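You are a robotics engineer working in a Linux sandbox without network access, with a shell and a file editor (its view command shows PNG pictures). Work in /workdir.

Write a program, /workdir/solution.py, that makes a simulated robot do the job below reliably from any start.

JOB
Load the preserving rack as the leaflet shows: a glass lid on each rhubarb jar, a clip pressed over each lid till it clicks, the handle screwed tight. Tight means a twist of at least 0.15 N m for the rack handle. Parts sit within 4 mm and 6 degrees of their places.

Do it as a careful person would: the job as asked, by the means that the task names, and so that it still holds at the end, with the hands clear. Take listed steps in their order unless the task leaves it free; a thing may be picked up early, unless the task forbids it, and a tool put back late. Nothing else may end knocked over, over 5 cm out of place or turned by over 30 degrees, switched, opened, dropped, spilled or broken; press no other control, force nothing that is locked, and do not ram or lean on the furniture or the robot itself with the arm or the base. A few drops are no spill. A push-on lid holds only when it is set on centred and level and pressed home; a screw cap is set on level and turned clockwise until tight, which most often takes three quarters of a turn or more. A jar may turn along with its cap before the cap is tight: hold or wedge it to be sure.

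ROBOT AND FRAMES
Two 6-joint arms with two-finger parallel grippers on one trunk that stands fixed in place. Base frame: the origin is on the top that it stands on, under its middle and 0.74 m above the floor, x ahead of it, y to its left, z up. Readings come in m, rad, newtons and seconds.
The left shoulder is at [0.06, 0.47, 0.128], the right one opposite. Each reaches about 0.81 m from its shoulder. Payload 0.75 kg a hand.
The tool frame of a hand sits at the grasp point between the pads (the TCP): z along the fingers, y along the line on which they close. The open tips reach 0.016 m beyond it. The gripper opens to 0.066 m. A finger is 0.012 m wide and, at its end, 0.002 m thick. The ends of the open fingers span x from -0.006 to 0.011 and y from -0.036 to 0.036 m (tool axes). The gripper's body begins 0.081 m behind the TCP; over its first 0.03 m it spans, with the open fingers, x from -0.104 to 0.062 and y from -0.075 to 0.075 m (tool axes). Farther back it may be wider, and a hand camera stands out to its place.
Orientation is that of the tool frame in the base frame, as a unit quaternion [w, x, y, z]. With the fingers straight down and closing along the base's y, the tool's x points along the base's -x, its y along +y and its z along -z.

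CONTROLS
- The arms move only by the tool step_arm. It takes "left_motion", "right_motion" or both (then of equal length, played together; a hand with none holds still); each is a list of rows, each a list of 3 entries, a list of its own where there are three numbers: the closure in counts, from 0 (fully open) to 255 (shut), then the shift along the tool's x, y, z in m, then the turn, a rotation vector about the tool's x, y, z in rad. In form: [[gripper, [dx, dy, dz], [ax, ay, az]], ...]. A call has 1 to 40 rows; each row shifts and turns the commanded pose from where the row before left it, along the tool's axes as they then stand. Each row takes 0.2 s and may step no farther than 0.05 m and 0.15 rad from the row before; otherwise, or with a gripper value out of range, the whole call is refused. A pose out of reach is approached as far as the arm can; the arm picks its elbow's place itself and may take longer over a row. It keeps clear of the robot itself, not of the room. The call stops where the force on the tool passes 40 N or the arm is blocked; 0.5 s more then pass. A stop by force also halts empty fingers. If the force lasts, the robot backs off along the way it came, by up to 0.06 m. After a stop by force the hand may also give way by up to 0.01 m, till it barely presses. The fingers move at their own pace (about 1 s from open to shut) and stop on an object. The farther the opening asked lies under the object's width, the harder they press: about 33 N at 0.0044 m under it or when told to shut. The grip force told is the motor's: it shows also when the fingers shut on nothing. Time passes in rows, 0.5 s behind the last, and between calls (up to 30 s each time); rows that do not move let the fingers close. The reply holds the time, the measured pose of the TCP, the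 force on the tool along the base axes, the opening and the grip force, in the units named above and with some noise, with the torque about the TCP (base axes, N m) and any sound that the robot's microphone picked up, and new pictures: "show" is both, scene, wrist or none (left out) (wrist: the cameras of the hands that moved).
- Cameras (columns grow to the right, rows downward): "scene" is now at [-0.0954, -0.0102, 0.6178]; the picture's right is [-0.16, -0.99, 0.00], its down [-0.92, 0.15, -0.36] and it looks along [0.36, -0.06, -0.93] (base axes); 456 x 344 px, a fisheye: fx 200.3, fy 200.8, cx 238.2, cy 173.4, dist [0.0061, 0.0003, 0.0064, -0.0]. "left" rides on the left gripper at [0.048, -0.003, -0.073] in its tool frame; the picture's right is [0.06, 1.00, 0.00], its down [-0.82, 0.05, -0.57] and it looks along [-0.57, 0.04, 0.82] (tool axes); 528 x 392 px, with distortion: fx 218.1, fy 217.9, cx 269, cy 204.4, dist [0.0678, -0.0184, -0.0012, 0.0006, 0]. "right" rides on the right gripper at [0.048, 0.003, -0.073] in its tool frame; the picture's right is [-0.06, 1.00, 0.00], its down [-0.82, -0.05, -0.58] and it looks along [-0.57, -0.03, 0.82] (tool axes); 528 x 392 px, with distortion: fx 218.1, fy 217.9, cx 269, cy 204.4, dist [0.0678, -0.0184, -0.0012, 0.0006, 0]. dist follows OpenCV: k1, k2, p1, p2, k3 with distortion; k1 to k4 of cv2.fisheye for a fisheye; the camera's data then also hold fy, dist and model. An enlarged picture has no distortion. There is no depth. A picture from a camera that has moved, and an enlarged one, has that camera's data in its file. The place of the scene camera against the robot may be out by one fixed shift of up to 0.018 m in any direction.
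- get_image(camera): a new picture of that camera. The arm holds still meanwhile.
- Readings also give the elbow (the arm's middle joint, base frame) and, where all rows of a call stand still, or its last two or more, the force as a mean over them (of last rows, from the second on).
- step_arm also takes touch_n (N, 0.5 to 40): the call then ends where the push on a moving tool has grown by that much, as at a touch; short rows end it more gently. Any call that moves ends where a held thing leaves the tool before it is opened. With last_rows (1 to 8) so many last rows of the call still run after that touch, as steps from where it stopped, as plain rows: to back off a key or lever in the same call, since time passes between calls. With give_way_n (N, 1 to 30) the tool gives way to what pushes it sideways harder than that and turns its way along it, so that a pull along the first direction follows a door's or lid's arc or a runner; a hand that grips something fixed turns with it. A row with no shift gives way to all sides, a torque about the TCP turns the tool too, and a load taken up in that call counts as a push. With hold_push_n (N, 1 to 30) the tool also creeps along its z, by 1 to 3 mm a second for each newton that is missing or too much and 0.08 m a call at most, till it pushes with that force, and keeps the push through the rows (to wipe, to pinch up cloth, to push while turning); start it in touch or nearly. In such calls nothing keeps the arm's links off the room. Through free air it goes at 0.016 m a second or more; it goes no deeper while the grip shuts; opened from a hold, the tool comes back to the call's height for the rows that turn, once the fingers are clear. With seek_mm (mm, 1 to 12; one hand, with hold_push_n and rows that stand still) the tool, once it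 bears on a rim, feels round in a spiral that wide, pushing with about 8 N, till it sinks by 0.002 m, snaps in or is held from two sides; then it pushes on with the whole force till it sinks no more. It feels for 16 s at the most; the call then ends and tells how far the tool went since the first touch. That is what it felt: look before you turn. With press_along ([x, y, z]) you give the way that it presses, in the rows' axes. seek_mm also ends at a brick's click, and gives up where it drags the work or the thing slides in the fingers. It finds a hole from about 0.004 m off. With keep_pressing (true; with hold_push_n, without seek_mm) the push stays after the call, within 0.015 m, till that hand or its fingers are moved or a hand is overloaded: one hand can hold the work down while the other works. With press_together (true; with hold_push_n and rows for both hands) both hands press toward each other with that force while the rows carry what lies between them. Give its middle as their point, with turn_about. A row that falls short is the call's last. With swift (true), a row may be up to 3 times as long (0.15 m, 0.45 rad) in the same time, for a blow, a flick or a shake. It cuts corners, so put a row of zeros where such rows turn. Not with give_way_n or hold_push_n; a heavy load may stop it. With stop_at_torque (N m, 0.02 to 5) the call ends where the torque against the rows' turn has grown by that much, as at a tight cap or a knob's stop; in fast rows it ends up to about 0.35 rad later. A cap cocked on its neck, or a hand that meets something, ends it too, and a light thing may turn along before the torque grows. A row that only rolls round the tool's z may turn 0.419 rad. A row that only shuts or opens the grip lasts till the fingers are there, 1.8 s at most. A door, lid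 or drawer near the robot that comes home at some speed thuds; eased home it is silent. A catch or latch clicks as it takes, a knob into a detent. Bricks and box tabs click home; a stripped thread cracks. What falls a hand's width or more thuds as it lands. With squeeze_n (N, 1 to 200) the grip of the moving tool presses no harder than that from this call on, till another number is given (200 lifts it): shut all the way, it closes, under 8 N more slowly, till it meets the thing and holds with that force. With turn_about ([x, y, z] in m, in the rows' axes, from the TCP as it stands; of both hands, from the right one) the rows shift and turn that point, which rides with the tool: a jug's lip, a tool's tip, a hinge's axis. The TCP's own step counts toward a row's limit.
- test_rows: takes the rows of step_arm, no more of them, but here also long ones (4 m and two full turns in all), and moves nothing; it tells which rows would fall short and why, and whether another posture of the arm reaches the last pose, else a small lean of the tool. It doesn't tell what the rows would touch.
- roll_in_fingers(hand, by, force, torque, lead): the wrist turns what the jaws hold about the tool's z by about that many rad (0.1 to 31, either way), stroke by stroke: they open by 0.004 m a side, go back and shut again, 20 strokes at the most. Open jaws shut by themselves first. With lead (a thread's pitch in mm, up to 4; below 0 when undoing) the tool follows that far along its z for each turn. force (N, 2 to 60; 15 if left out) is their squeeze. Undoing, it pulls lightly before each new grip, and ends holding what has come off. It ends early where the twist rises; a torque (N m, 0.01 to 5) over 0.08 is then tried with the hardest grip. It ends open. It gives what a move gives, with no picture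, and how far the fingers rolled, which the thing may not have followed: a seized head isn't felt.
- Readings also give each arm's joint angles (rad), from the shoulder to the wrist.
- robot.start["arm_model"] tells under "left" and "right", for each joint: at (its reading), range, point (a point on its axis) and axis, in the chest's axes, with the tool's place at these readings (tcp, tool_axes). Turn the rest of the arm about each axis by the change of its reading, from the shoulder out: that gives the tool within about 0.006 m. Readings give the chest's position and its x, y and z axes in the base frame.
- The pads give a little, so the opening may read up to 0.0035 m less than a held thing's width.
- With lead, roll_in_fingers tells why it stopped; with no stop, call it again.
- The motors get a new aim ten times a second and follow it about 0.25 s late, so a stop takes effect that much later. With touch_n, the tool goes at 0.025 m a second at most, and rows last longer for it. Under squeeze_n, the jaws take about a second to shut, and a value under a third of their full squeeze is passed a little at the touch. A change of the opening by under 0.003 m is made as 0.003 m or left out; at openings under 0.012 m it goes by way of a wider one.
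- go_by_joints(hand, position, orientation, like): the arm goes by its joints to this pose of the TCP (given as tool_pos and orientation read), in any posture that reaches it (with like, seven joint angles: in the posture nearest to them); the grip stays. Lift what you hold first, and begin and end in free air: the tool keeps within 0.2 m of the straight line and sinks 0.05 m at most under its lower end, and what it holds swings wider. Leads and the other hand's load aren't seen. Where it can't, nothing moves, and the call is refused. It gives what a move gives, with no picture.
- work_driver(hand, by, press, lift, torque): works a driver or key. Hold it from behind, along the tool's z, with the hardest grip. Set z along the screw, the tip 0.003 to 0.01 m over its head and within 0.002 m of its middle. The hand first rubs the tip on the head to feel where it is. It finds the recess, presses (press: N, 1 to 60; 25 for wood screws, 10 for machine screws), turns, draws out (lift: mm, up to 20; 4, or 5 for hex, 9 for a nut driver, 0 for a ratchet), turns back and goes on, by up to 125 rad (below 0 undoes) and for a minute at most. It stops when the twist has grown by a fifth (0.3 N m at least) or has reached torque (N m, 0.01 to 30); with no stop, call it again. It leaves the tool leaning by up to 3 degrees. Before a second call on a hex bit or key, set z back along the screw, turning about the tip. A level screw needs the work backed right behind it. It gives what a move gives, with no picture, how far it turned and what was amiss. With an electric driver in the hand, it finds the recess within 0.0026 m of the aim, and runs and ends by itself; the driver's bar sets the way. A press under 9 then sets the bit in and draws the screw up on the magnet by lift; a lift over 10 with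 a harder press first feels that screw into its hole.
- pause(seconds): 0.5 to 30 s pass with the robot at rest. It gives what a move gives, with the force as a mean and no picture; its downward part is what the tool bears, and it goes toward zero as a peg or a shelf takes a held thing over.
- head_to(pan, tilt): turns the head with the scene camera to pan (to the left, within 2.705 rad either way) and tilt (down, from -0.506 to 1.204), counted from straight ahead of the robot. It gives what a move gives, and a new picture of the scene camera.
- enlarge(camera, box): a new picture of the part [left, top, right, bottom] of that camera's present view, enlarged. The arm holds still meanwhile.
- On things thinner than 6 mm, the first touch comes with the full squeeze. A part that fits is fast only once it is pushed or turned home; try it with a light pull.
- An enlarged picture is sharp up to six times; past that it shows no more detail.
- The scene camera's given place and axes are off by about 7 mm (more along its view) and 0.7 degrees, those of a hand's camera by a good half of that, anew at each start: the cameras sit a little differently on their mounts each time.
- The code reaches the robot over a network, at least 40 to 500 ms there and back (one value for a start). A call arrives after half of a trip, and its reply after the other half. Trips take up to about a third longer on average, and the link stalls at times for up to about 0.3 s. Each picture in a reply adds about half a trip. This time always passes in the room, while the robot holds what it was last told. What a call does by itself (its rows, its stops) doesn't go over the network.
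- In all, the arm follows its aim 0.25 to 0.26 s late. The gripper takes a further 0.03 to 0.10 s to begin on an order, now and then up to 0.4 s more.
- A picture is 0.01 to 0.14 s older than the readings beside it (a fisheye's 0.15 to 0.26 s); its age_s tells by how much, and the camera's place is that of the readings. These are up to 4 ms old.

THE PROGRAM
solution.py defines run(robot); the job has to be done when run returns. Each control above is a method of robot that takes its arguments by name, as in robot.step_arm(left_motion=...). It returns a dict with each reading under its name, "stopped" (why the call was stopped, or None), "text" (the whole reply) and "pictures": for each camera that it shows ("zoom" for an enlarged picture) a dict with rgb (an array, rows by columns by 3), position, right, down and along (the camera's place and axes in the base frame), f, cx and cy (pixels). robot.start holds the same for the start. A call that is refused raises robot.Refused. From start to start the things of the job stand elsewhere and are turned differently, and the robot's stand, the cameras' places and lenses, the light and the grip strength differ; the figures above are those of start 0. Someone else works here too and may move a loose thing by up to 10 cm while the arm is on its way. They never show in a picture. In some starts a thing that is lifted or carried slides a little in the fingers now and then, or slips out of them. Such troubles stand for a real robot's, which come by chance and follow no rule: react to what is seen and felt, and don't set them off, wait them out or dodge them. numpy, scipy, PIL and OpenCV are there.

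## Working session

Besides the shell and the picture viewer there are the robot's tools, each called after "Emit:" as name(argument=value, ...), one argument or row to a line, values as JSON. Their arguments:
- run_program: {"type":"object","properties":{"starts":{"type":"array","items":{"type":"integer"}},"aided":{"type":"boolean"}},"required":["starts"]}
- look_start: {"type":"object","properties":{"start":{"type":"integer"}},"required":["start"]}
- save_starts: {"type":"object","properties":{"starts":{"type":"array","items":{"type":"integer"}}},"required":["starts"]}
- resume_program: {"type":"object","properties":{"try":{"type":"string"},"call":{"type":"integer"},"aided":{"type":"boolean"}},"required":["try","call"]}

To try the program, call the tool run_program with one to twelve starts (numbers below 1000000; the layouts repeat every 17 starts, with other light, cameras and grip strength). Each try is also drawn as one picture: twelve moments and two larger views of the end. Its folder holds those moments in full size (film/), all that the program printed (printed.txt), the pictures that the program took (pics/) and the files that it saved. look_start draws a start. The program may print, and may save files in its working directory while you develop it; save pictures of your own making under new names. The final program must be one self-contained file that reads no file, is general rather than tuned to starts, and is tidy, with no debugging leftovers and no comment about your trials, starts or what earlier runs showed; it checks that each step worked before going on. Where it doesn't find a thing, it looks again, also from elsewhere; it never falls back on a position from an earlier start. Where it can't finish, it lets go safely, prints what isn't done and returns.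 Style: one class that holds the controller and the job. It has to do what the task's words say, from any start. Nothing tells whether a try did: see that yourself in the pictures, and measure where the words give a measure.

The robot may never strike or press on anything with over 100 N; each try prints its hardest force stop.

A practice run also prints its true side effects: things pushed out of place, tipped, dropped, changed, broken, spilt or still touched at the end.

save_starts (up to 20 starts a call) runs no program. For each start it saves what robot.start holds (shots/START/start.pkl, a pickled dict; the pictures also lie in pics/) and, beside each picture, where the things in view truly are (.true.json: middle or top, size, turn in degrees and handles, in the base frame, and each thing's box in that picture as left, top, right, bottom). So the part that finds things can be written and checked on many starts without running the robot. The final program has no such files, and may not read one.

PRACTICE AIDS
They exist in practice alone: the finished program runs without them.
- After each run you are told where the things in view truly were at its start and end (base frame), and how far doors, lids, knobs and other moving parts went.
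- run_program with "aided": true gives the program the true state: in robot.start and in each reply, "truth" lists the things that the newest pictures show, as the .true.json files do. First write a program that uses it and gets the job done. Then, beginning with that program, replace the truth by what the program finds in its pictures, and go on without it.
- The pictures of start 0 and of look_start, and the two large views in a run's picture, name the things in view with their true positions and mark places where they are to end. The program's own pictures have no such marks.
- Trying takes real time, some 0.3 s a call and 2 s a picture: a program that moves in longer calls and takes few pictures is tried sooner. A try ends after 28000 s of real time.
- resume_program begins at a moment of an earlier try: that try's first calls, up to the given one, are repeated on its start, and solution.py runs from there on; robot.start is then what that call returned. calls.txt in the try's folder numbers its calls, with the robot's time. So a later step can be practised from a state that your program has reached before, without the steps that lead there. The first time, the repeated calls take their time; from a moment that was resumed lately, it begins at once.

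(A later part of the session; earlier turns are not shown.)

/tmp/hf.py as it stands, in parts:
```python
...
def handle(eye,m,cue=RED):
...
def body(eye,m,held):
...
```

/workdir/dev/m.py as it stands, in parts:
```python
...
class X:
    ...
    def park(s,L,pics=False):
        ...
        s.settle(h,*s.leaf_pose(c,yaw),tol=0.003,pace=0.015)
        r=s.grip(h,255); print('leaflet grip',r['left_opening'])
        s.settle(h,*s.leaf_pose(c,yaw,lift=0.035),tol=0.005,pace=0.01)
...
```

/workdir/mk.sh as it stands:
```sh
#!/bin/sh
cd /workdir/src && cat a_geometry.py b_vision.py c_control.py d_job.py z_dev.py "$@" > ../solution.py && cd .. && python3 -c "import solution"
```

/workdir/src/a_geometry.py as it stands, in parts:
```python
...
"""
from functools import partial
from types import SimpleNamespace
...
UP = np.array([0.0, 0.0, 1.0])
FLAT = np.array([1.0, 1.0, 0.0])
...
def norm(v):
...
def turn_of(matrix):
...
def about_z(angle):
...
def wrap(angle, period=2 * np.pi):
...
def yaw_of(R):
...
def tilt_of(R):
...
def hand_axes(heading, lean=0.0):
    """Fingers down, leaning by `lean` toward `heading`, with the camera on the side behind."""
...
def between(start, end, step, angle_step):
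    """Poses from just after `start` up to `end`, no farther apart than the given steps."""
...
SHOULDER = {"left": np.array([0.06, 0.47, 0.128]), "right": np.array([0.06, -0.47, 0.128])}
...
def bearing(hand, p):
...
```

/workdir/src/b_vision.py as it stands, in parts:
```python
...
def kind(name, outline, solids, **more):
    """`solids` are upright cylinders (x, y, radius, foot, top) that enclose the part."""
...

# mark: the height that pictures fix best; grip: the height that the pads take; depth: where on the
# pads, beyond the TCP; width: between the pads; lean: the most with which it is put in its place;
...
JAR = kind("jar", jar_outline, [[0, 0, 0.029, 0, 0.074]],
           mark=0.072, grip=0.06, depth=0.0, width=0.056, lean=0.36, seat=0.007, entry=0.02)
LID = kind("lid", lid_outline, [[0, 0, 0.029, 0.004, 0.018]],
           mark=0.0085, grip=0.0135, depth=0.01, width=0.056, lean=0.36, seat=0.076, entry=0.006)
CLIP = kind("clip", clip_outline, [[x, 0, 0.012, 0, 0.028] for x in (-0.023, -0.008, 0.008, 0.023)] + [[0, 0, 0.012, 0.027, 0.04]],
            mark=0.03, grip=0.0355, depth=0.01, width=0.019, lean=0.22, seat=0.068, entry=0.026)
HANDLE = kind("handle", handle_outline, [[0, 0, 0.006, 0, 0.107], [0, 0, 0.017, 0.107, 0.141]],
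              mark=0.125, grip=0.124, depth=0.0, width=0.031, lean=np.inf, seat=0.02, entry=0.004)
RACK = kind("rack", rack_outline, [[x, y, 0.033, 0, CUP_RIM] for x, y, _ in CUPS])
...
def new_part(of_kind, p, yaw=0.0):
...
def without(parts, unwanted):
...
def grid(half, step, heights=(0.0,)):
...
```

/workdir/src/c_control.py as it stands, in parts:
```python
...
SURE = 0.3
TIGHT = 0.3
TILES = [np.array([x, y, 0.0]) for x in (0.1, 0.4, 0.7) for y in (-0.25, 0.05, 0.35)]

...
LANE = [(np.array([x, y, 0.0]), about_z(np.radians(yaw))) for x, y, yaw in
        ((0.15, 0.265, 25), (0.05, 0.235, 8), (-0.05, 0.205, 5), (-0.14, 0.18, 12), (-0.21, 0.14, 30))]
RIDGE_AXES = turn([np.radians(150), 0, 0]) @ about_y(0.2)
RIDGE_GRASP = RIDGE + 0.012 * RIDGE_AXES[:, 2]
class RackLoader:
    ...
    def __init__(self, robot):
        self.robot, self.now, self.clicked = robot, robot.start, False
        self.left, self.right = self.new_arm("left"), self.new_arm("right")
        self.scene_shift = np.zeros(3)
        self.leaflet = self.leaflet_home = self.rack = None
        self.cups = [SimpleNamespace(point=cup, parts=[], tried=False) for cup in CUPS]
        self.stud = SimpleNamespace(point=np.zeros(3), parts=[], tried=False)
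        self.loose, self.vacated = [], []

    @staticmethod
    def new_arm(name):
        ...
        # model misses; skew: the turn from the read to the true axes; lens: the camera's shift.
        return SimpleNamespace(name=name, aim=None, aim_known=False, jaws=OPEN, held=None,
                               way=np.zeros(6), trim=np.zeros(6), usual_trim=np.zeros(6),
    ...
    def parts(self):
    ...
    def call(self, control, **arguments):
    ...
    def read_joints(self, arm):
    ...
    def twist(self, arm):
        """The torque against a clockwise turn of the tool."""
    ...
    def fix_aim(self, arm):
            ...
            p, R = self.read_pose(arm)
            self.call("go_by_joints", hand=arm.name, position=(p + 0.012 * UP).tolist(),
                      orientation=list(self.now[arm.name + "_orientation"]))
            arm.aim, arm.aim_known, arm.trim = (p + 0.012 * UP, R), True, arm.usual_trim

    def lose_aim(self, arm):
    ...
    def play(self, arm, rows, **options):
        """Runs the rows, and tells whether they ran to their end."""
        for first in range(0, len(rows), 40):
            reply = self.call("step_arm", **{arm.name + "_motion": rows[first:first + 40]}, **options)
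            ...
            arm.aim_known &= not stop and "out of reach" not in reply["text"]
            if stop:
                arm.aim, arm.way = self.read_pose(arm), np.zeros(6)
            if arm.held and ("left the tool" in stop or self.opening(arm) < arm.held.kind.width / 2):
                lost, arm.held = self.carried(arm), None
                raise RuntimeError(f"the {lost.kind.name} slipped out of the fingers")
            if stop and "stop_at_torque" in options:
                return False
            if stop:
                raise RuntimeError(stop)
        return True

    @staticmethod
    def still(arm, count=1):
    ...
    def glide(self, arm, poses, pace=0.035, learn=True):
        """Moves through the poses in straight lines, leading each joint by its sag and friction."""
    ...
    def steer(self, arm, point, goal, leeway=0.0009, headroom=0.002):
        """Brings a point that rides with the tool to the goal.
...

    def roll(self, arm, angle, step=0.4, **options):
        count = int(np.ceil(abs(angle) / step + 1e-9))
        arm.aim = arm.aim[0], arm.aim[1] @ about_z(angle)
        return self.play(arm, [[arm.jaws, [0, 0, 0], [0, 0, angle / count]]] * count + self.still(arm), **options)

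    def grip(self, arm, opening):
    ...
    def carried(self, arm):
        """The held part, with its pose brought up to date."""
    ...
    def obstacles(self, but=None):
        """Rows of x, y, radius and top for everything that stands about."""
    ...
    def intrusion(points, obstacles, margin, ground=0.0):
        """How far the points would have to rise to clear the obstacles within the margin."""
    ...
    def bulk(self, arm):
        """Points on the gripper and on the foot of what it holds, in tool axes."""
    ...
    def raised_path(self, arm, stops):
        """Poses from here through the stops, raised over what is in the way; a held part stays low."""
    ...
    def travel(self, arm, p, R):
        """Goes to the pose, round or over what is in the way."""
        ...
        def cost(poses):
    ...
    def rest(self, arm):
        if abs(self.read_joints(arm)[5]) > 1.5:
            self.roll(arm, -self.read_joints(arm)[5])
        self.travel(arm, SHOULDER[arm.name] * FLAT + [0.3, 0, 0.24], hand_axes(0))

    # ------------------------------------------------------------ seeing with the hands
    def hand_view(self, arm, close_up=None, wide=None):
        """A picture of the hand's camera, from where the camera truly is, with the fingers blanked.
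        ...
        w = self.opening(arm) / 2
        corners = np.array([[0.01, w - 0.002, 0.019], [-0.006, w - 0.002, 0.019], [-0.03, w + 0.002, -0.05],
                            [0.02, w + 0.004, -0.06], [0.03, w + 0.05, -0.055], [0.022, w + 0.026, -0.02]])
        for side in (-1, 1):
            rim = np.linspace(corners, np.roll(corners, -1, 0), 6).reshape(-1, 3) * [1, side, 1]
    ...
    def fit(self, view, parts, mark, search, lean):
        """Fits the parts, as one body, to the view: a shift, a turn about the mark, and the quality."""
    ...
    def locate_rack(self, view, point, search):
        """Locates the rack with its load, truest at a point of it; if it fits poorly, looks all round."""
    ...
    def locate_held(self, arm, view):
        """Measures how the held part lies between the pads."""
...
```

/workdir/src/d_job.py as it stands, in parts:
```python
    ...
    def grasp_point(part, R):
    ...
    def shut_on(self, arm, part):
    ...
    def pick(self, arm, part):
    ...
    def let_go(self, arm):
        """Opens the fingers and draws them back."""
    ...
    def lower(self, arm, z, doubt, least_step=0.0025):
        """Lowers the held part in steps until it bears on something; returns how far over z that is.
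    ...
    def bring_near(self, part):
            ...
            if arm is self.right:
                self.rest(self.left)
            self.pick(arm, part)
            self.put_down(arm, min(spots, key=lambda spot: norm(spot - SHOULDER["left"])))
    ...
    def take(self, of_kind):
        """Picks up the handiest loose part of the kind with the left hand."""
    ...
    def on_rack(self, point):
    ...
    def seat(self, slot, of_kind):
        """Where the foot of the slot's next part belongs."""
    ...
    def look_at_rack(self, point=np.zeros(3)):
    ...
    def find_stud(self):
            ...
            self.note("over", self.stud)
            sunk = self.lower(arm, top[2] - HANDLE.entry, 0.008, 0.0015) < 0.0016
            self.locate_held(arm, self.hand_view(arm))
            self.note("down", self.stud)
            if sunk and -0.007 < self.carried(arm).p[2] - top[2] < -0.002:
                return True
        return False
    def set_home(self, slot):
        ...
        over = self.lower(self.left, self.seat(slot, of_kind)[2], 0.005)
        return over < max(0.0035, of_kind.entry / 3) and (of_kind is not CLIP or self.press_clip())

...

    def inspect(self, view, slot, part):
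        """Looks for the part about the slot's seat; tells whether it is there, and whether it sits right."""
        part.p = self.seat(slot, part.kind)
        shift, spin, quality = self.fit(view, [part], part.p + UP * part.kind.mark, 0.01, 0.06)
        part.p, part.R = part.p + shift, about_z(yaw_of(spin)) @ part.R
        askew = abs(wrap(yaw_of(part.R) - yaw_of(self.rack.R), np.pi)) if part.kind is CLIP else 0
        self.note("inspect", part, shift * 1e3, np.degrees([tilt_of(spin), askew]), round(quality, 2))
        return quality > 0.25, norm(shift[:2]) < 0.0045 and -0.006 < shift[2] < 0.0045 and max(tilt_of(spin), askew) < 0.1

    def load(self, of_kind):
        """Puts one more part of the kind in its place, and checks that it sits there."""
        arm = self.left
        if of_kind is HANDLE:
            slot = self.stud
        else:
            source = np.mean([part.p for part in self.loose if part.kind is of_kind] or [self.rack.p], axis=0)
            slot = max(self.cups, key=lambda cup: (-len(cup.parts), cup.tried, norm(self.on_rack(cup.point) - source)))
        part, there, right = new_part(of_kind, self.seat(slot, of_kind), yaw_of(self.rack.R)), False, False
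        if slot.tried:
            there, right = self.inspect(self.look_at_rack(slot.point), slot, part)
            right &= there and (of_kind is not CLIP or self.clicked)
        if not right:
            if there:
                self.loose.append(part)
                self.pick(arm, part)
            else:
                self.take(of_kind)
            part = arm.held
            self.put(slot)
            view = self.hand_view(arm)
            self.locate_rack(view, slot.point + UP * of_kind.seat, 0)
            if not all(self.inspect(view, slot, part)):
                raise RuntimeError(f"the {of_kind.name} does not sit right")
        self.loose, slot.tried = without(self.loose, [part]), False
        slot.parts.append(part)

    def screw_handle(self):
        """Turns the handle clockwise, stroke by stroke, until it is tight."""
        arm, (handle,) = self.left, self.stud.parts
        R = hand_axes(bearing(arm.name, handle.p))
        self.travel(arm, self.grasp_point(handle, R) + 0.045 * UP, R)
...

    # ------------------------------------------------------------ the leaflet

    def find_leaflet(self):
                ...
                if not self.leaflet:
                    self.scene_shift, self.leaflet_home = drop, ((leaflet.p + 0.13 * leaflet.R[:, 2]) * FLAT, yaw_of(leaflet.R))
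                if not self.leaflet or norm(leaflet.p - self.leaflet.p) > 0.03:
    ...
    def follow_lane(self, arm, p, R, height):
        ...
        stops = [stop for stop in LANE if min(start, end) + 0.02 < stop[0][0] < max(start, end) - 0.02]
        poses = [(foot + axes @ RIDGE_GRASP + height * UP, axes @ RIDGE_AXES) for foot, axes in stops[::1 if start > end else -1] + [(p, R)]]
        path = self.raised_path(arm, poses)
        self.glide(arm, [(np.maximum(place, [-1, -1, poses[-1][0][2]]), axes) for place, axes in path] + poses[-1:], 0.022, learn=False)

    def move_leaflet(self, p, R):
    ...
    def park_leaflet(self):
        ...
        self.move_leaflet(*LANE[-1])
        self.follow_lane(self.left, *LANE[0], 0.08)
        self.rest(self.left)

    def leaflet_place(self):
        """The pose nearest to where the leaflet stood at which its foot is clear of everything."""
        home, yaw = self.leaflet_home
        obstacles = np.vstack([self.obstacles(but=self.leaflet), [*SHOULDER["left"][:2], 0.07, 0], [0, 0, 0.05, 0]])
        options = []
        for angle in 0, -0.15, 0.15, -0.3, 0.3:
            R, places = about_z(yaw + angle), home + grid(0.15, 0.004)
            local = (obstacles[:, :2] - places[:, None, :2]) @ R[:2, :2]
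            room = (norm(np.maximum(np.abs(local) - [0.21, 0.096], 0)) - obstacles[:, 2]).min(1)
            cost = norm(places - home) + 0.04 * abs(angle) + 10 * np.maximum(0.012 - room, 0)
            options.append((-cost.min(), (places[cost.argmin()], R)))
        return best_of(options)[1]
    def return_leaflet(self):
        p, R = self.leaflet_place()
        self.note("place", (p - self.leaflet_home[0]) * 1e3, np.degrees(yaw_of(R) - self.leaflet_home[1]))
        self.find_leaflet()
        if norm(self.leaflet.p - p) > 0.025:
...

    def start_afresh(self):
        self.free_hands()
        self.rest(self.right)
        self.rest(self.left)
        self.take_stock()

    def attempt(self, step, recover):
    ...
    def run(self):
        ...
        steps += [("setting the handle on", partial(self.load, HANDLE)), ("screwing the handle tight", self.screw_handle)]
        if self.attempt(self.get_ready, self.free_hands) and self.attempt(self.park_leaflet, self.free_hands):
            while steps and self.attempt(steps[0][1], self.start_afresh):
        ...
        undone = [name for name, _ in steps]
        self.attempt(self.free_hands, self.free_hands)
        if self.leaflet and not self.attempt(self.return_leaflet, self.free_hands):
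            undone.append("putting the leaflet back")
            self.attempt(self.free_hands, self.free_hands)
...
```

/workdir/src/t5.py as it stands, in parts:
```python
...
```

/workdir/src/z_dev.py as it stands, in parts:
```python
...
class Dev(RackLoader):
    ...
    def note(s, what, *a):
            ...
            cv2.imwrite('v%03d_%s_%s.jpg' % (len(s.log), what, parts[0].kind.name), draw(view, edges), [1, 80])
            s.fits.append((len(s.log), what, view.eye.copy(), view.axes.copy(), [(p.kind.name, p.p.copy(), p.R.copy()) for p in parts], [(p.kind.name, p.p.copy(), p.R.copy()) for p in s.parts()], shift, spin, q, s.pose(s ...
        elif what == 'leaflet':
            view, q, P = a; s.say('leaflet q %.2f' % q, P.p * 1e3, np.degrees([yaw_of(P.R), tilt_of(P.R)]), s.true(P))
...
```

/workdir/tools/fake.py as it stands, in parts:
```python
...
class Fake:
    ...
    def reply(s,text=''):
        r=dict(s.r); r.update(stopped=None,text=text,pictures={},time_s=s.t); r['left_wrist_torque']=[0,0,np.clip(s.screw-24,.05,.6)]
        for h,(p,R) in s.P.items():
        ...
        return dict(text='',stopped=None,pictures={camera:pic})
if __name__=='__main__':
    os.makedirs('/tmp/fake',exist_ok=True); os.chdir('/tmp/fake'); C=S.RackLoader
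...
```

View /workdir/view/a.png

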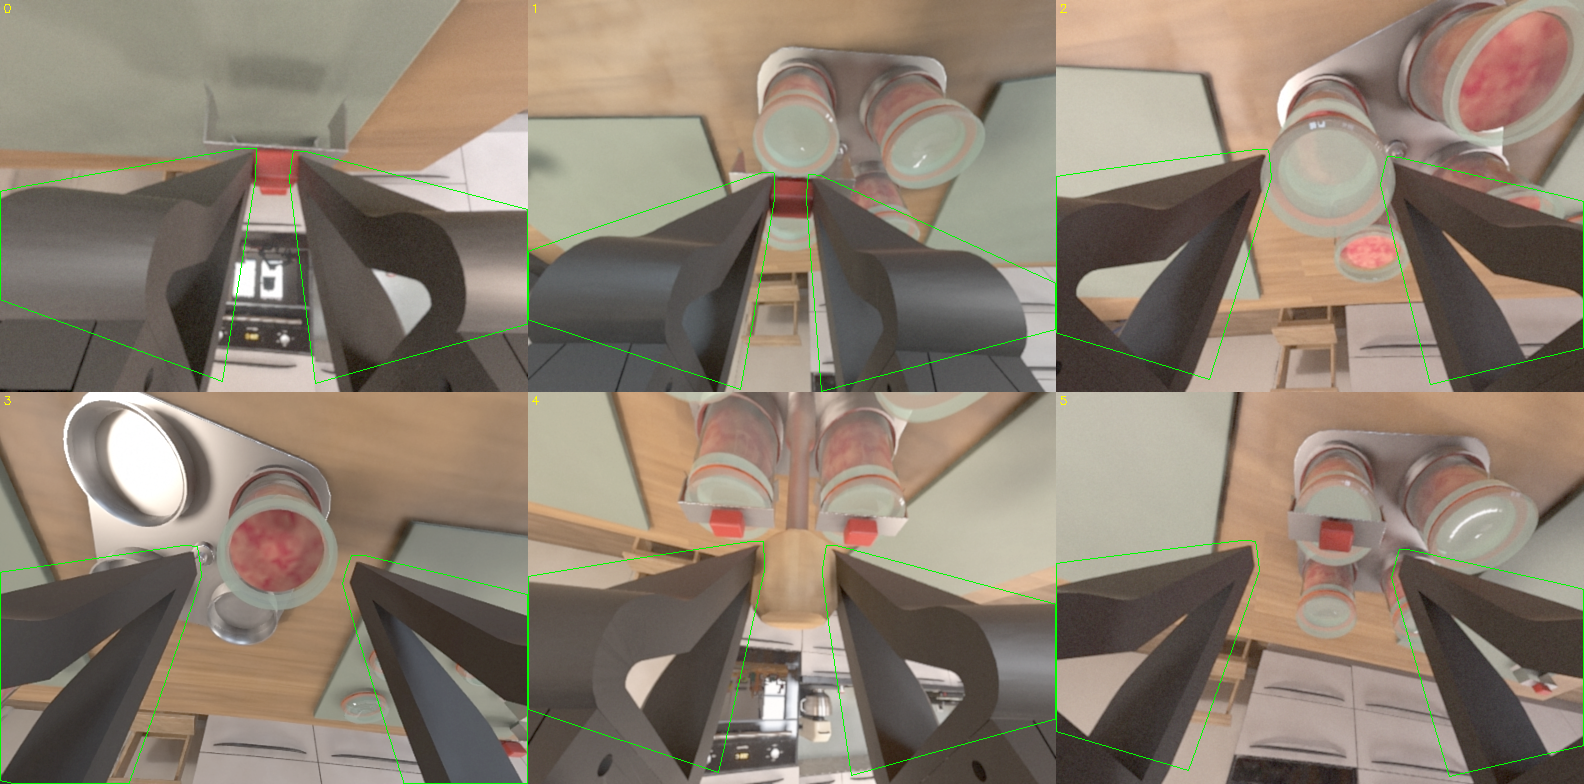

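```bash
cd /workdir; cat > tools/held.py <<'E'
import sys; sys.path.insert(0,'/workdir/tools')
from replay import *
from types import SimpleNamespace as N
np.set_printoptions(precision=1, suppress=True, linewidth=220)
def seqs(run,kind):
    out=[]; L=log(run); last=None
    for f in fits(run):
        if f[1]=='held' and f[4][0][0]==kind and list(L[f[0]-1][3])==['left']:
            if last is None or any(e[2].get('left_opening',0)>S.KINDS[kind].width+.006 for e in L[last:f[0]]): out.append([])
            out[-1].append(f); last=f[0]
    return out
def replay(run,seq,corners):
    p,R=seq[0][9]; P=part(seq[0][4][0]); P.grasp=R.T@(P.p-p),R.T@P.R; arm=N(held=P); res=[]; g0=P.grasp
    class C(S.RackLoader):
        def __init__(s): pass
        def pose(s,arm): return s.P
        def note(s,*a): s.q=a[-1]
    c=C()
    for f in seq:
        v=view(run,f); w=opening(run,f[0])/2; c.P=f[9]; mask(v,*f[9],w,corners(w)); c.locate_held(arm,v)
        res.append((*( (P.grasp[0]-g0[0])*1e3),np.degrees(S.turn_of(P.grasp[1]@g0[1].T))[1],c.q*10))
    return np.array(res),np.degrees(S.tilt_of(-g0[1]))
if __name__=='__main__':
  for run in ('022_start24','023_start34','023_start37','023_start38','023_start39','023_start40'):
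    for seq in seqs(run,sys.argv[1]):
        a,lean=replay(run,seq[:4],old); b,_=replay(run,seq[:4],new)
        print(run[-2:],seq[0][0],'%2.0f'%lean,a[0],a[-1],'|',b[0],b[-1])
E
python3 tools/held.py clip
```

```text
24 347  2 [-1.9 -0.   0.7  0.9  4.2] [-1.7 -0.2  2.5  2.7  3.8] | [-1.8  0.1 -0.3 -0.5  3.4] [-2.5  0.4  1.8  0.3  3.3]
24 387 20 [-0.5 -0.1  0.8 -0.7  3.6] [-0.3 -0.5  1.4 -0.2  3.3] | [-0.6 -0.1  0.8 -0.7  3.8] [-0.3 -0.5  1.4 -0.2  3.4]
24 407  0 [-2.4 -0.3  2.3 -0.8  4.3] [-2.5 -0.   3.5  0.4  3.7] | [-2.4 -0.3  1.9 -1.2  4.1] [-2.2 -0.4  2.5 -0.2  3.6]
24 445 41 [-0.1 -0.2  0.6 -1.3  3.3] [-1.  -0.2  1.  -1.1  3.6] | [-0.  -0.3  0.5 -1.3  3.2] [-1.  -0.2  0.9 -1.   3.9]
24 467  0 [-1.2  0.   1.  -0.4  3.4] [-1.2 -0.3  2.8  1.7  3.9] | [-1.1  0.   0.7 -0.8  3.6] [-1.2 -0.6  2.5  1.3  3.7]
24 506 55 [ 0.1 -0.   0.1  0.9  4.7] [ 1.  -0.2 -0.4  1.8  5. ] | [ 0.2 -0.  -0.1  1.1  5. ] [0.2 0.3 1.  1.3 5. ]
24 525  0 [-1.8 -0.2  1.6 -0.5  3.9] [-3.4  0.5  4.1  0.2  3.8] | [-1.6 -0.2  1.  -1.   3.3] [-2.7 -0.4  2.5 -0.4  3.4]
34 381  8 [-2.5  0.5  1.2 -0.5  3.8] [-3.1  0.6  3.7  0.3  3.9] | [-2.5  0.5  1.2 -0.3  3.8] [-2.9  0.7  3.5  0.5  3.6]
34 421 23 [-1.1 -0.   1.6 -0.1  3.5] [-1.1 -0.2  2.   0.7  4.2] | [-1.1 -0.1  1.6 -0.2  3.6] [-1.1 -0.2  1.9  0.5  4.4]
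34 447  3 [-2.  -0.5  1.8 -0.2  4.4] [-1.4 -0.   1.3  1.   3.3] | [-1.9 -0.4  1.6 -0.4  3.9] [-1.5 -0.1  0.7 -0.4  3.4]
34 485 45 [-4.1 -0.5  2.8 -1.5  2.8] [-4.6 -0.3  3.4  0.   4.2] | [-4.  -0.5  2.8 -1.3  3.2] [-4.6 -0.4  3.3  0.3  4.3]
34 509  0 [-0.9  0.3  0.5  0.3  3.4] [-1.4  0.1  1.6  0.8  3.2] | [-0.8  0.3  0.2 -0.1  2.9] [-1.7  0.1  1.1 -0.2  3.1]
34 547 62 [-0.6 -0.4  2.6  0.5  5.6] [-1.4 -0.2  4.3  0.6  4.6] | [-0.7 -0.3  2.6  0.5  6. ] [-1.1 -0.5  3.7  0.7  5.5]
34 573  1 [-2.1 -0.   1.9 -0.5  3.2] [-1.4  0.2  1.9  0.2  3.5] | [-2.   0.   1.7 -0.6  3.4] [-1.6  0.2  1.7 -0.3  3.5]
37 331  4 [ 0.9  0.1 -0.5  1.4  3.6] [ 0.7 -0.3  1.9  2.5  3.8] | [ 0.8  0.2 -0.3  1.6  3.8] [ 0.7 -0.3  1.7  2.1  3.9]
37 371 23 [-0.2  0.7  0.3  0.4  4.6] [0.7 0.7 0.6 1.3 4.4] | [-0.2  0.8  0.3  0.5  4.7] [0.8 0.7 0.6 1.4 4.5]
37 398  1 [-1.5 -0.1  2.3 -0.1  4.5] [-1.2  0.6  2.9  1.2  5. ] | [-1.5 -0.1  2.2 -0.2  4.3] [-1.3  0.6  2.3  0.3  4.4]
37 436 47 [-0.8  0.9  1.9 -1.7  3.8] [-1.   1.   1.7 -0.3  4.1] | [-0.9  1.   1.8 -2.   3.6] [-1.   1.   1.7 -0.4  4.1]
37 458  0 [-0.4  0.2  0.2  0.7  3.3] [-0.6  0.2  1.2  1.9  4.1] | [-0.5  0.3  0.1  0.7  3.3] [-0.6  0.3  0.6  1.   3.7]
37 496 59 [ 0.5  0.9  1.3 -2.5  4. ] [ 1.   1.6  1.8 -0.6  4.2] | [ 0.6  0.9  1.3 -2.3  3.8] [ 1.   1.6  1.8 -0.6  4.4]
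37 520  2 [ 0.5  0.8 -1.5  0.7  3.9] [-0.3  1.4 -0.2  0.4  4.1] | [ 0.5  0.9 -1.9  0.3  4.5] [-0.5  1.3 -0.4 -0.3  4.4]
38 366 10 [-2.   0.5  2.1  0.2  3.9] [-2.7  0.2  3.4  2.2  3.8] | [-1.9  0.7  2.3  0.7  3.8] [-2.6  0.5  3.   1.8  3.6]
38 400 23 [-2.   0.1  1.5 -1.5  3.4] [-2.6 -0.1  2.3 -2.7  3.6] | [-2.   0.1  1.6 -1.6  3.5] [-2.6 -0.   2.2 -2.7  3.5]
38 424  1 [-1.8 -0.   2.3 -1.6  3.5] [-3.2  0.   5.1 -0.9  3.5] | [-1.6  0.2  1.7 -1.9  3.4] [-3.2  0.   3.7 -2.4  3.3]
38 462 42 [-2.8 -0.4  3.6 -1.1  4.1] [-3.4 -0.8  4.8 -1.9  4. ] | [-2.8 -0.3  3.6 -1.2  4.2] [-3.6 -0.7  4.9 -2.2  4.1]
38 486  0 [ 1.6  0.3 -2.3  0.2  3.5] [ 3.1  0.3 -3.7  0.7  3.2] | [-1.5  0.2  1.3 -0.6  3.1] [-2.3 -0.2  4.1  0.3  3.5]
38 587  0 [-2.1 -0.2  2.8 -1.8  3.1] [-3.7 -0.4  5.4 -0.6  4. ] | [-1.5  0.3  2.  -1.5  3.1] [-3.5 -0.3  4.6 -1.4  3.9]
38 647  0 [ 1.9 -0.1 -3.   0.9  3.4] [ 3.1 -0.1 -4.8  1.4  3.1] | [ 2.  -0.1 -3.1  0.9  2.9] [ 3.1 -0.1 -4.8  1.3  2.9]
39 402  2 [-0.5 -0.2 -0.5  0.9  4.4] [-0.2 -0.2  0.5  1.5  4.1] | [-0.5 -0.1 -0.7  0.8  3.9] [-0.2 -0.3  0.   1.2  4.3]
39 439 20 [0.7 0.1 0.7 1.  4.3] [ 1.  -0.2  1.   0.9  4.4] | [0.7 0.2 0.6 1.  4.4] [ 0.9 -0.2  1.   0.8  4.5]
39 465  1 [ 2.6 -0.7  0.9  0.3  5.2] [ 3.2 -0.3  1.2  1.2  4.3] | [ 2.5 -0.6  0.3 -0.7  5.1] [ 2.9 -0.4  0.6 -0.1  4.6]
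39 505 42 [-2.3 -0.1  3.6 -0.9  3.1] [-2.8 -0.2  3.6  0.1  4.1] | [-2.5 -0.1  3.5 -1.3  3.2] [-2.7 -0.4  3.3 -0.2  4.1]
39 535  1 [-0.4 -0.7  1.8  0.6  3.6] [ 0.3 -0.5  2.5  2.4  3.9] | [-0.4 -0.8  1.8  0.5  3.6] [ 0.2 -0.5  1.4  0.6  3.9]
39 573 57 [ 0.1 -0.1  0.3  0.6  5.4] [-0.6 -0.1  1.4 -0.1  4.7] | [ 0.  -0.1  0.4  0.5  5.7] [-0.5 -0.1  1.3 -0.   5.1]
39 597  1 [-0.8 -0.6  1.4  0.5  3.9] [-0.1 -0.4  1.7  1.7  4.2] | [-0.8 -0.6  1.5  0.6  3.9] [-0.1 -0.4  1.5  1.5  3.9]
40 332  0 [-0.3  0.1  1.2  0.3  3.5] [-0.8  0.1  4.8  0.1  4.3] | [-0.3  0.3  0.9  0.1  3.2] [-0.9  0.2  4.8  0.1  3.8]
40 369 12 [-1.7 -0.1  0.1  1.3  4.6] [-1.2 -0.1  1.7  2.9  3.7] | [-1.7 -0.2 -0.   1.   4.2] [-1.3 -0.3  1.4  2.1  3.8]
40 391  0 [-2.2 -0.6  1.6 -0.1  4.1] [-1.6 -0.   2.1  1.   4. ] | [-2.2 -0.7  0.9 -1.   4. ] [-1.9 -0.1  1.  -0.8  4. ]
40 428 31 [-0.1  0.1  0.9  0.5  4.1] [0.6 0.  0.7 1.7 4.2] | [-0.1  0.1  0.9  0.6  4.3] [0.6 0.  0.6 1.6 4.3]
40 451  0 [-1.7 -0.2  2.4  0.2  3.7] [-1.8 -0.4  3.2  0.7  4.7] | [-1.7 -0.3  2.2 -0.2  4.1] [-2.  -0.7  2.6 -0.2  4.2]
40 490 46 [-6.  -0.3  4.3 -1.5  4. ] [-7.4 -0.1  6.2 -2.9  4. ] | [-6.1 -0.3  4.4 -1.6  4. ] [-7.2 -0.3  6.  -2.2  3.9]
40 512  0 [-2.1  0.4  0.1  0.2  3.5] [-2.6  0.1  2.2  1.5  4.5] | [-1.7  0.2 -0.9 -0.5  3.3] [-2.9 -0.   1.2 -0.1  4. ]
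```

```bash
cd /workdir/src; cp -r /workdir/src /workdir/dev/src_023; python3 - <<'E'
import sys; sys.path.insert(0,'../tools')
from sub import sub
sub('a_geometry.py','from functools import partial','from contextlib import suppress\nfrom functools import partial')
sub('c_control.py',
'''            self.call("go_by_joints", hand=arm.name, position=(p + 0.012 * UP).tolist(),
                      orientation=list(self.now[arm.name + "_orientation"]))
            arm.aim, arm.aim_known, arm.trim = (p + 0.012 * UP, R), True, arm.usual_trim
''','''            with suppress(self.robot.Refused):
                self.call("go_by_joints", hand=arm.name, position=(p + 0.012 * UP).tolist(),
                          orientation=list(self.now[arm.name + "_orientation"]))
                arm.aim, arm.aim_known, arm.trim = (p + 0.012 * UP, R), True, arm.usual_trim
''',
'''        return SimpleNamespace(name=name, aim=None, aim_known=False''','''        return SimpleNamespace(name=name, aim=None, aim_known=False''',
'''        """Runs the rows, and tells whether they ran to their end."""
''','',
'''            if stop and "stop_at_torque" in options:
                return False
            if stop:
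                raise RuntimeError(stop)
        return True
''','''            if stop:
                raise RuntimeError(stop)
''',
'''    def roll(self, arm, angle, step=0.4, **options):
        count = int(np.ceil(abs(angle) / step + 1e-9))
        arm.aim = arm.aim[0], arm.aim[1] @ about_z(angle)
        return self.play(arm, [[arm.jaws, [0, 0, 0], [0, 0, angle / count]]] * count + self.still(arm), **options)
''','''    def roll(self, arm, angle):
        count = int(abs(angle) / 0.4) + 1
        arm.aim = arm.aim[0], arm.aim[1] @ about_z(angle)
        self.play(arm, [[arm.jaws, [0, 0, 0], [0, 0, angle / count]]] * count + self.still(arm))
''',
'''        if abs(self.read_joints(arm)[5]) > 1.5:
            self.roll(arm, -self.read_joints(arm)[5])
        self.travel(arm, SHOULDER[arm.name] * FLAT + [0.3, 0, 0.24], hand_axes(0))
''','''        x, y, _ = self.pose(arm)[0]
        if arm is self.left and x < 0.1 < y:
            self.follow_lane(arm, *LANE[0], 0.08)
        p, R = SHOULDER[arm.name] * FLAT + [0.3, 0, 0.24], hand_axes(0)
        self.travel(arm, p + UP * max(self.intrusion(p + self.bulk(arm) @ R.T, self.obstacles(), 0.03) + 0.04, 0), R)
''',
'''        corners = np.array([[0.01, w - 0.002, 0.019], [-0.006, w - 0.002, 0.019], [-0.03, w + 0.002, -0.05],
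                            [0.02, w + 0.004, -0.06], [0.03, w + 0.05, -0.055], [0.022, w + 0.026, -0.02]])
''','''        corners = np.array([[0.009, w - 0.0015, 0.018], [-0.005, w - 0.0015, 0.018], [-0.03, w + 0.003, -0.05],
                            [0.024, w + 0.004, -0.05], [0.026, w + 0.04, -0.055], [0.009, w + 0.004, 0.018]])
''',
'''        self.left, self.right = self.new_arm("left"), self.new_arm("right")
''','''        self.left, self.right = self.new_arm("left"), self.new_arm("right")
        self.lose_aim(self.left)
        self.lose_aim(self.right)
''',
'''        self.loose, self.vacated = [], []
''','''        self.loose, self.vacated, self.screwed = [], [], 0.0
''')
s=open('d_job.py').read()
a=s.index('    def inspect('); b=s.index('    # ------------------------------------------------------------ the leaflet')
s=s[:a]+'''    def inspect(self, view, slot, part):
        """Looks for the part about the slot's seat; tells whether it is there, and whether it sits right.

        A picture tells little along the line of sight, so the part is taken to lie as near to the
        seat's height as that line allows.  A clip sits right if it has clicked.
        """
        part.p = self.seat(slot, part.kind)
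        mark = part.p + UP * part.kind.mark
        shift, spin, quality = self.fit(view, [part], mark, 0.01, 0.06)
        sight = mark - view.eye
        offset = shift - sight * (shift[2] - np.clip(shift[2], -0.002, 0.002)) / sight[2]
        there = quality > part.kind.sure
        right = there and norm(offset[:2]) < 0.0045 and abs(shift[2]) < 0.008 and tilt_of(spin) < 0.1
        if part.kind is CLIP:
            right = self.clicked
        if there:
            part.p, part.R = part.p + (np.clip(offset, -0.002, 0.002) if right else shift), about_z(yaw_of(spin)) @ part.R
        self.note("inspect", part, shift * 1e3, offset * 1e3, np.degrees([tilt_of(spin), wrap(yaw_of(part.R) - yaw_of(self.rack.R), np.pi)]), round(quality, 2))
        return there, right

    def load(self, of_kind):
        """Puts one more part of the kind in its place, and checks that it sits there."""
        arm = self.left
        if of_kind is HANDLE:
            slot = self.stud
        else:
            source = np.mean([part.p for part in self.loose if part.kind is of_kind] or [self.rack.p], axis=0)
            slot = max(self.cups, key=lambda cup: (-len(cup.parts), cup.tried, norm(self.on_rack(cup.point) - source)))
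        part, there, right = new_part(of_kind, self.seat(slot, of_kind), yaw_of(self.rack.R)), False, False
        if slot.tried:
            there, right = self.inspect(self.look_at_rack(slot.point), slot, part)
        if not right:
            if there:
                self.loose.append(part)
                self.pick(arm, part)
            else:
                self.take(of_kind)
            part = arm.held
            self.put(slot)
            view = self.hand_view(arm)
            self.locate_rack(view, slot.point + UP * of_kind.seat, 0)
            if not self.inspect(view, slot, part)[1] and not self.inspect(self.look_at_rack(slot.point), slot, part)[1]:
                raise RuntimeError(f"the {of_kind.name} does not sit right")
        self.loose, slot.tried = without(self.loose, [part]), False
        slot.parts.append(part)

    def screw_handle(self):
        """Turns the handle clockwise, stroke by stroke, until it is tight."""
        arm, (handle,) = self.left, self.stud.parts
        R = hand_axes(bearing(arm.name, handle.p))
        self.travel(arm, self.grasp_point(handle, R) + 0.045 * UP, R)
        self.locate_rack(self.hand_view(arm), UP * HANDLE.grip, 0.01)
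        knob = self.on_rack(UP * (HANDLE.seat + HANDLE.grip))
        self.glide(arm, [(knob + 0.03 * UP, R)], 0.008)
        self.steer(arm, np.zeros(3), knob + 0.03 * UP)
        self.steer(arm, np.zeros(3), knob)
        twists = [0.0]
        for _ in range(9):
            self.grip(arm, 0.05)
            self.roll(arm, -2.6 - self.read_joints(arm)[5])
            self.shut_on(arm, handle)
            while self.read_joints(arm)[5] < 2.45:
                step = np.clip(TIGHT + 0.03 - twists[-1], 0.07, 0.25)
                self.roll(arm, step)
                self.screwed += step
                twists.append(self.twist(arm))
                self.note("screw", round(self.screwed, 2), round(self.twist(arm), 3), self.pose(arm)[0] * 1e3, self.now["left_ft_force"])
                if twists[-1] >= TIGHT or min(twists[-5:]) >= FIRM:
                    self.let_go(arm)
                    if self.screwed < THREAD:
                        raise RuntimeError("the handle jams before it is down")
                    self.look_at_rack()
                    return
        raise RuntimeError("the handle does not get tight")

'''+s[b:]
open('d_job.py','w').write(s)
sub('c_control.py','TIGHT = 0.3\n','''
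# Twists as the wrist reads them, in N m, with some 0.05 of its own friction: the one aimed at, and
# the one that will do if the rack turns along.  THREAD is the least that the handle turns till then, in rad.
TIGHT, FIRM, THREAD = 0.3, 0.22, 12

''')
sub('b_vision.py','mark=0.072, grip','sure=0.36, mark=0.072, grip','mark=0.0085, grip','sure=0.36, mark=0.0085, grip','mark=0.03, grip','sure=0.3, mark=0.03, grip','mark=0.125, grip','sure=0.2, mark=0.125, grip',
'# mark: the height','# sure: the quality of a fit that shows it is there; mark: the height')
sub('d_job.py',
'''            sunk = self.lower(arm, top[2] - HANDLE.entry, 0.008, 0.0015) < 0.0016
            self.locate_held(arm, self.hand_view(arm))
''','''            self.lower(arm, top[2] - HANDLE.entry, 0.008, 0.0015)
            self.play(arm, self.still(arm, 5))
            sunk = self.carried(arm).p[2] < top[2] - 0.0024
            self.locate_held(arm, self.hand_view(arm))
''',
'over < max(0.0035, of_kind.entry / 3)','over < max(0.0035, of_kind.entry / 2.5)',
'''        poses = [(foot + axes @ RIDGE_GRASP + height * UP, axes @ RIDGE_AXES) for foot, axes in stops[::1 if start > end else -1] + [(p, R)]]
        path = self.raised_path(arm, poses)
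        self.glide(arm, [(np.maximum(place, [-1, -1, poses[-1][0][2]]), axes) for place, axes in path] + poses[-1:], 0.022, learn=False)
''','''        stops = stops[::1 if start > end else -1] + [(p, R)]
        if arm.held:
            stops = [self.clear_place(*pose) for leg in zip([(arm.held.p * FLAT, about_z(yaw_of(arm.held.R)))] + stops, stops)
                     for pose in between(*leg, 0.04, 0.15)]
        poses = [(foot + axes @ RIDGE_GRASP + height * UP, axes @ RIDGE_AXES) for foot, axes in stops]
        if not arm.held:
            poses = [(np.maximum(place, [-1, -1, poses[-1][0][2]]), axes) for place, axes in self.raised_path(arm, poses)] + poses[-1:]
        self.glide(arm, poses, 0.022, learn=False)
''',
'''        self.follow_lane(self.left, *LANE[0], 0.08)
        self.rest(self.left)
''','''        self.rest(self.left)
''',
'''    def leaflet_place(self):
        """The pose nearest to where the leaflet stood at which its foot is clear of everything."""
        home, yaw = self.leaflet_home
''','''    def clear_place(self, p, R):
        """The pose nearest to the given one at which the leaflet's foot is clear of everything."""
''',
'''            R, places = about_z(yaw + angle), home + grid(0.15, 0.004)
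            local = (obstacles[:, :2] - places[:, None, :2]) @ R[:2, :2]
''','''            axes, places = about_z(angle) @ R, p + grid(0.15, 0.005)
            local = (obstacles[:, :2] - places[:, None, :2]) @ axes[:2, :2]
''',
'''norm(places - home) + 0.04''','''norm(places - p) + 0.06''',
'''(places[cost.argmin()], R)''','''(places[cost.argmin()], axes)''',
'''        p, R = self.leaflet_place()
        self.note("place", (p - self.leaflet_home[0]) * 1e3, np.degrees(yaw_of(R) - self.leaflet_home[1]))
''','''        p, R = self.clear_place(*self.leaflet_home)
        self.note("place", (p - self.leaflet_home[0]) * 1e3, np.degrees(yaw_of(R) - yaw_of(self.leaflet_home[1])))
''',
'''* FLAT, yaw_of(leaflet.R))''','''* FLAT, about_z(yaw_of(leaflet.R)))''',
'''    def start_afresh(self):
        self.free_hands()
        self.rest(self.right)
        self.rest(self.left)
        self.take_stock()
''','''    def withdraw(self):
        self.free_hands()
        self.rest(self.right)
        self.rest(self.left)

    def start_afresh(self):
        self.withdraw()
        self.take_stock()
''',
'self.attempt(self.park_leaflet, self.free_hands)','self.attempt(self.park_leaflet, self.withdraw)',
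'''        self.attempt(self.free_hands, self.free_hands)
        if self.leaflet and not self.attempt(self.return_leaflet, self.free_hands):
''','''        self.attempt(self.withdraw, self.free_hands)
        if self.leaflet and not self.attempt(self.return_leaflet, self.withdraw):
''')
sub('z_dev.py','''            s.fits.append((len(s.log), what,''','''            s.fits.append((len(s.log), what,''',
'''        elif what == 'leaflet':''','''            if parts[0].kind is CLIP and view.hidden.any() and view.dist is not None and q > .2:
                arm = s.right if s.right.held else s.left
                if norm(view.eye - s.pose(arm)[0]) < .12:
                    z = s.hand_view(arm, parts[0].p + shift * (what == 'locate') + UP * .022, view); s.fits.append((len(s.log), 'zoom' + what, z.eye.copy(), z.axes.copy()) + s.fits[-1][4:])
        elif what == 'leaflet':''')
E
grep -n "120, 90\|60, 45" c_control.py; cd ..; ./mk.sh t5.py; sed -i "s/np.clip(s.screw-24,.05,.6)/np.clip(s.screw-24,.05,.6)/" tools/fake.py; time python3 tools/fake.py 3 2>&1 | tail -8 | cut -c1-300
```

```text
255:            corner = np.clip(project(wide, close_up) - [60, 45], 0, np.array(wide.hidden.shape[::-1]) - [120, 90])
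256:            picture = self.call("enlarge", camera=arm.name, box=np.r_[corner, corner + [120, 90]].astype(int).tolist())
At 721 s: the handle does not go home.
The rack is loaded and its handle is tight.
time 954.6000000000527 43 rows out of reach [(39, 'left', array([-0.2,  0.2,  0.3]), array([-2.7,  0.4,  0.9,  0.6,  2.1,  0.1])), (41, 'left', array([-0.2,  0.2,  0.3]), array([-2.6,  0.3,  0.8,  0.6,  2.1,  0.2])), (67, 'left', array([ 0.2, -0.1,  0.1]), array([-1.2,  0.8,  0.7,  0. ,  1.6, -0. ])
real	0m52.973s
user	0m50.382s
sys	0m2.644s
```

```bash
cd /workdir; sed -i 's/- \[60, 45\], 0, np.array(wide.hidden.shape\[::-1\]) - \[120, 90\])/- [88, 66], 0, np.array(wide.hidden.shape[::-1]) - [176, 132])/; s/corner + \[120, 90\]/corner + [176, 132]/' src/c_control.py; ./mk.sh t5.py; cat > tools/falsepos.py <<'E'
import sys; sys.path.insert(0,'/workdir/tools')
from replay import *
from types import SimpleNamespace as N
np.set_printoptions(precision=2, suppress=True, linewidth=220)
out={}
for run in ('023_start34','023_start37','023_start38','023_start39','023_start40'):
    for f in fits(run):
        if f[1]!='locate' or f[4][0][0]!='rack' or opening(run,f[0])<.06: continue
        v=view(run,f); w=.033; mask(v,*f[9],w,new(w)); body=[part(t) for t in f[4]]; allp=[part(t) for t in f[5]]; rack=body[0]
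        class C(S.RackLoader):
            def __init__(s): pass
            def parts(s): return allp
            def note(s,*a): pass
        c=C()
        for pt in list(S.CUPS)+[np.zeros(3)]:
            m=rack.p+rack.R@pt+f[6]*S.FLAT; n=sum(S.norm((p.p-m)[:2])<.02 for p in allp if p.kind.name!='rack')
            k=[S.JAR,S.LID,S.CLIP,None,None][n] if pt.any() else (S.HANDLE if n==0 and len(body)>11 else None)
            if k is None or S.norm((m-f[9][0])[:2])>.075: continue
            P=S.new_part(k,m*S.FLAT+S.UP*(rack.p[2]+k.seat+.0015),S.yaw_of(rack.R)); out.setdefault(k.name,[]).append(c.fit(v,[P],P.p+S.UP*k.mark,.01,.06)[2])
for k,q in out.items(): print(k,len(q),np.sort(q)[::-1][:14])
E
python3 tools/falsepos.py
```

```text
jar 58 [0.54 0.54 0.23 0.23 0.19 0.19 0.19 0.19 0.18 0.18 0.15 0.15 0.14 0.14]
lid 50 [0.43 0.43 0.3  0.3  0.23 0.23 0.19 0.19 0.18 0.18 0.18 0.18 0.18 0.18]
clip 58 [0.53 0.53 0.51 0.51 0.49 0.49 0.19 0.19 0.14 0.14 0.14 0.14 0.13 0.13]
handle 8 [0.17 0.17 0.15 0.15 0.12 0.12 0.11 0.11]
```

```bash
cd /workdir; sed -i 's/out.setdefault(k.name,\[\]).append(c.fit(v,\[P\],P.p+S.UP\*k.mark,.01,.06)\[2\])/r=c.fit(v,[P],P.p+S.UP*k.mark,.01,.06); out.setdefault(k.name,[]).append(r[2]); r[2]>.27 and print(run,f[0],k.name,r[0]*1e3,r[2])/' tools/falsepos.py; python3 tools/falsepos.py | uniq | head -8
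```

```text
023_start38 114 lid [-10.25   5.39  11.48] 0.30084800032627906
023_start38 143 jar [-0.99 -0.16  0.56] 0.5363645249353005
023_start38 632 clip [-2.91 -0.79  6.35] 0.5127690156907465
023_start38 635 clip [-3.55 -0.86  4.13] 0.525168187844194
023_start38 637 clip [-4.56  1.75  4.76] 0.4862841976793455
023_start39 232 lid [ -0.54   0.3  -10.5 ] 0.43265709998686164
jar 58 [0.54 0.54 0.23 0.23 0.19 0.19 0.19 0.19 0.18 0.18 0.15 0.15 0.14 0.14]
lid 50 [0.43 0.43 0.3  0.3  0.23 0.23 0.19 0.19 0.18 0.18 0.18 0.18 0.18 0.18]
```

```bash
cd /workdir/src; python3 - <<'E'
import sys; sys.path.insert(0,'../tools')
from sub import sub
sub('d_job.py','there = quality > part.kind.sure\n','there = quality > part.kind.sure and shift[2] > -0.007\n','and abs(shift[2]) < 0.008 and','and shift[2] < 0.008 and')
E
cd ..; ./mk.sh t5.py; cat > tools/sum.sh <<'E'
#!/bin/sh
# sum.sh 024 : troubles of a batch
for d in /workdir/runs/$1_*; do echo "== $(basename $d) $(grep DONE $d/notes.txt | tail -1)"; grep -E "TROUBLE|heard: (thud|pop|crack)" $d/notes.txt | cut -c1-${2:-150} | head -${3:-6}; done
E
chmod +x tools/sum.sh
```

```text
(no output)
```

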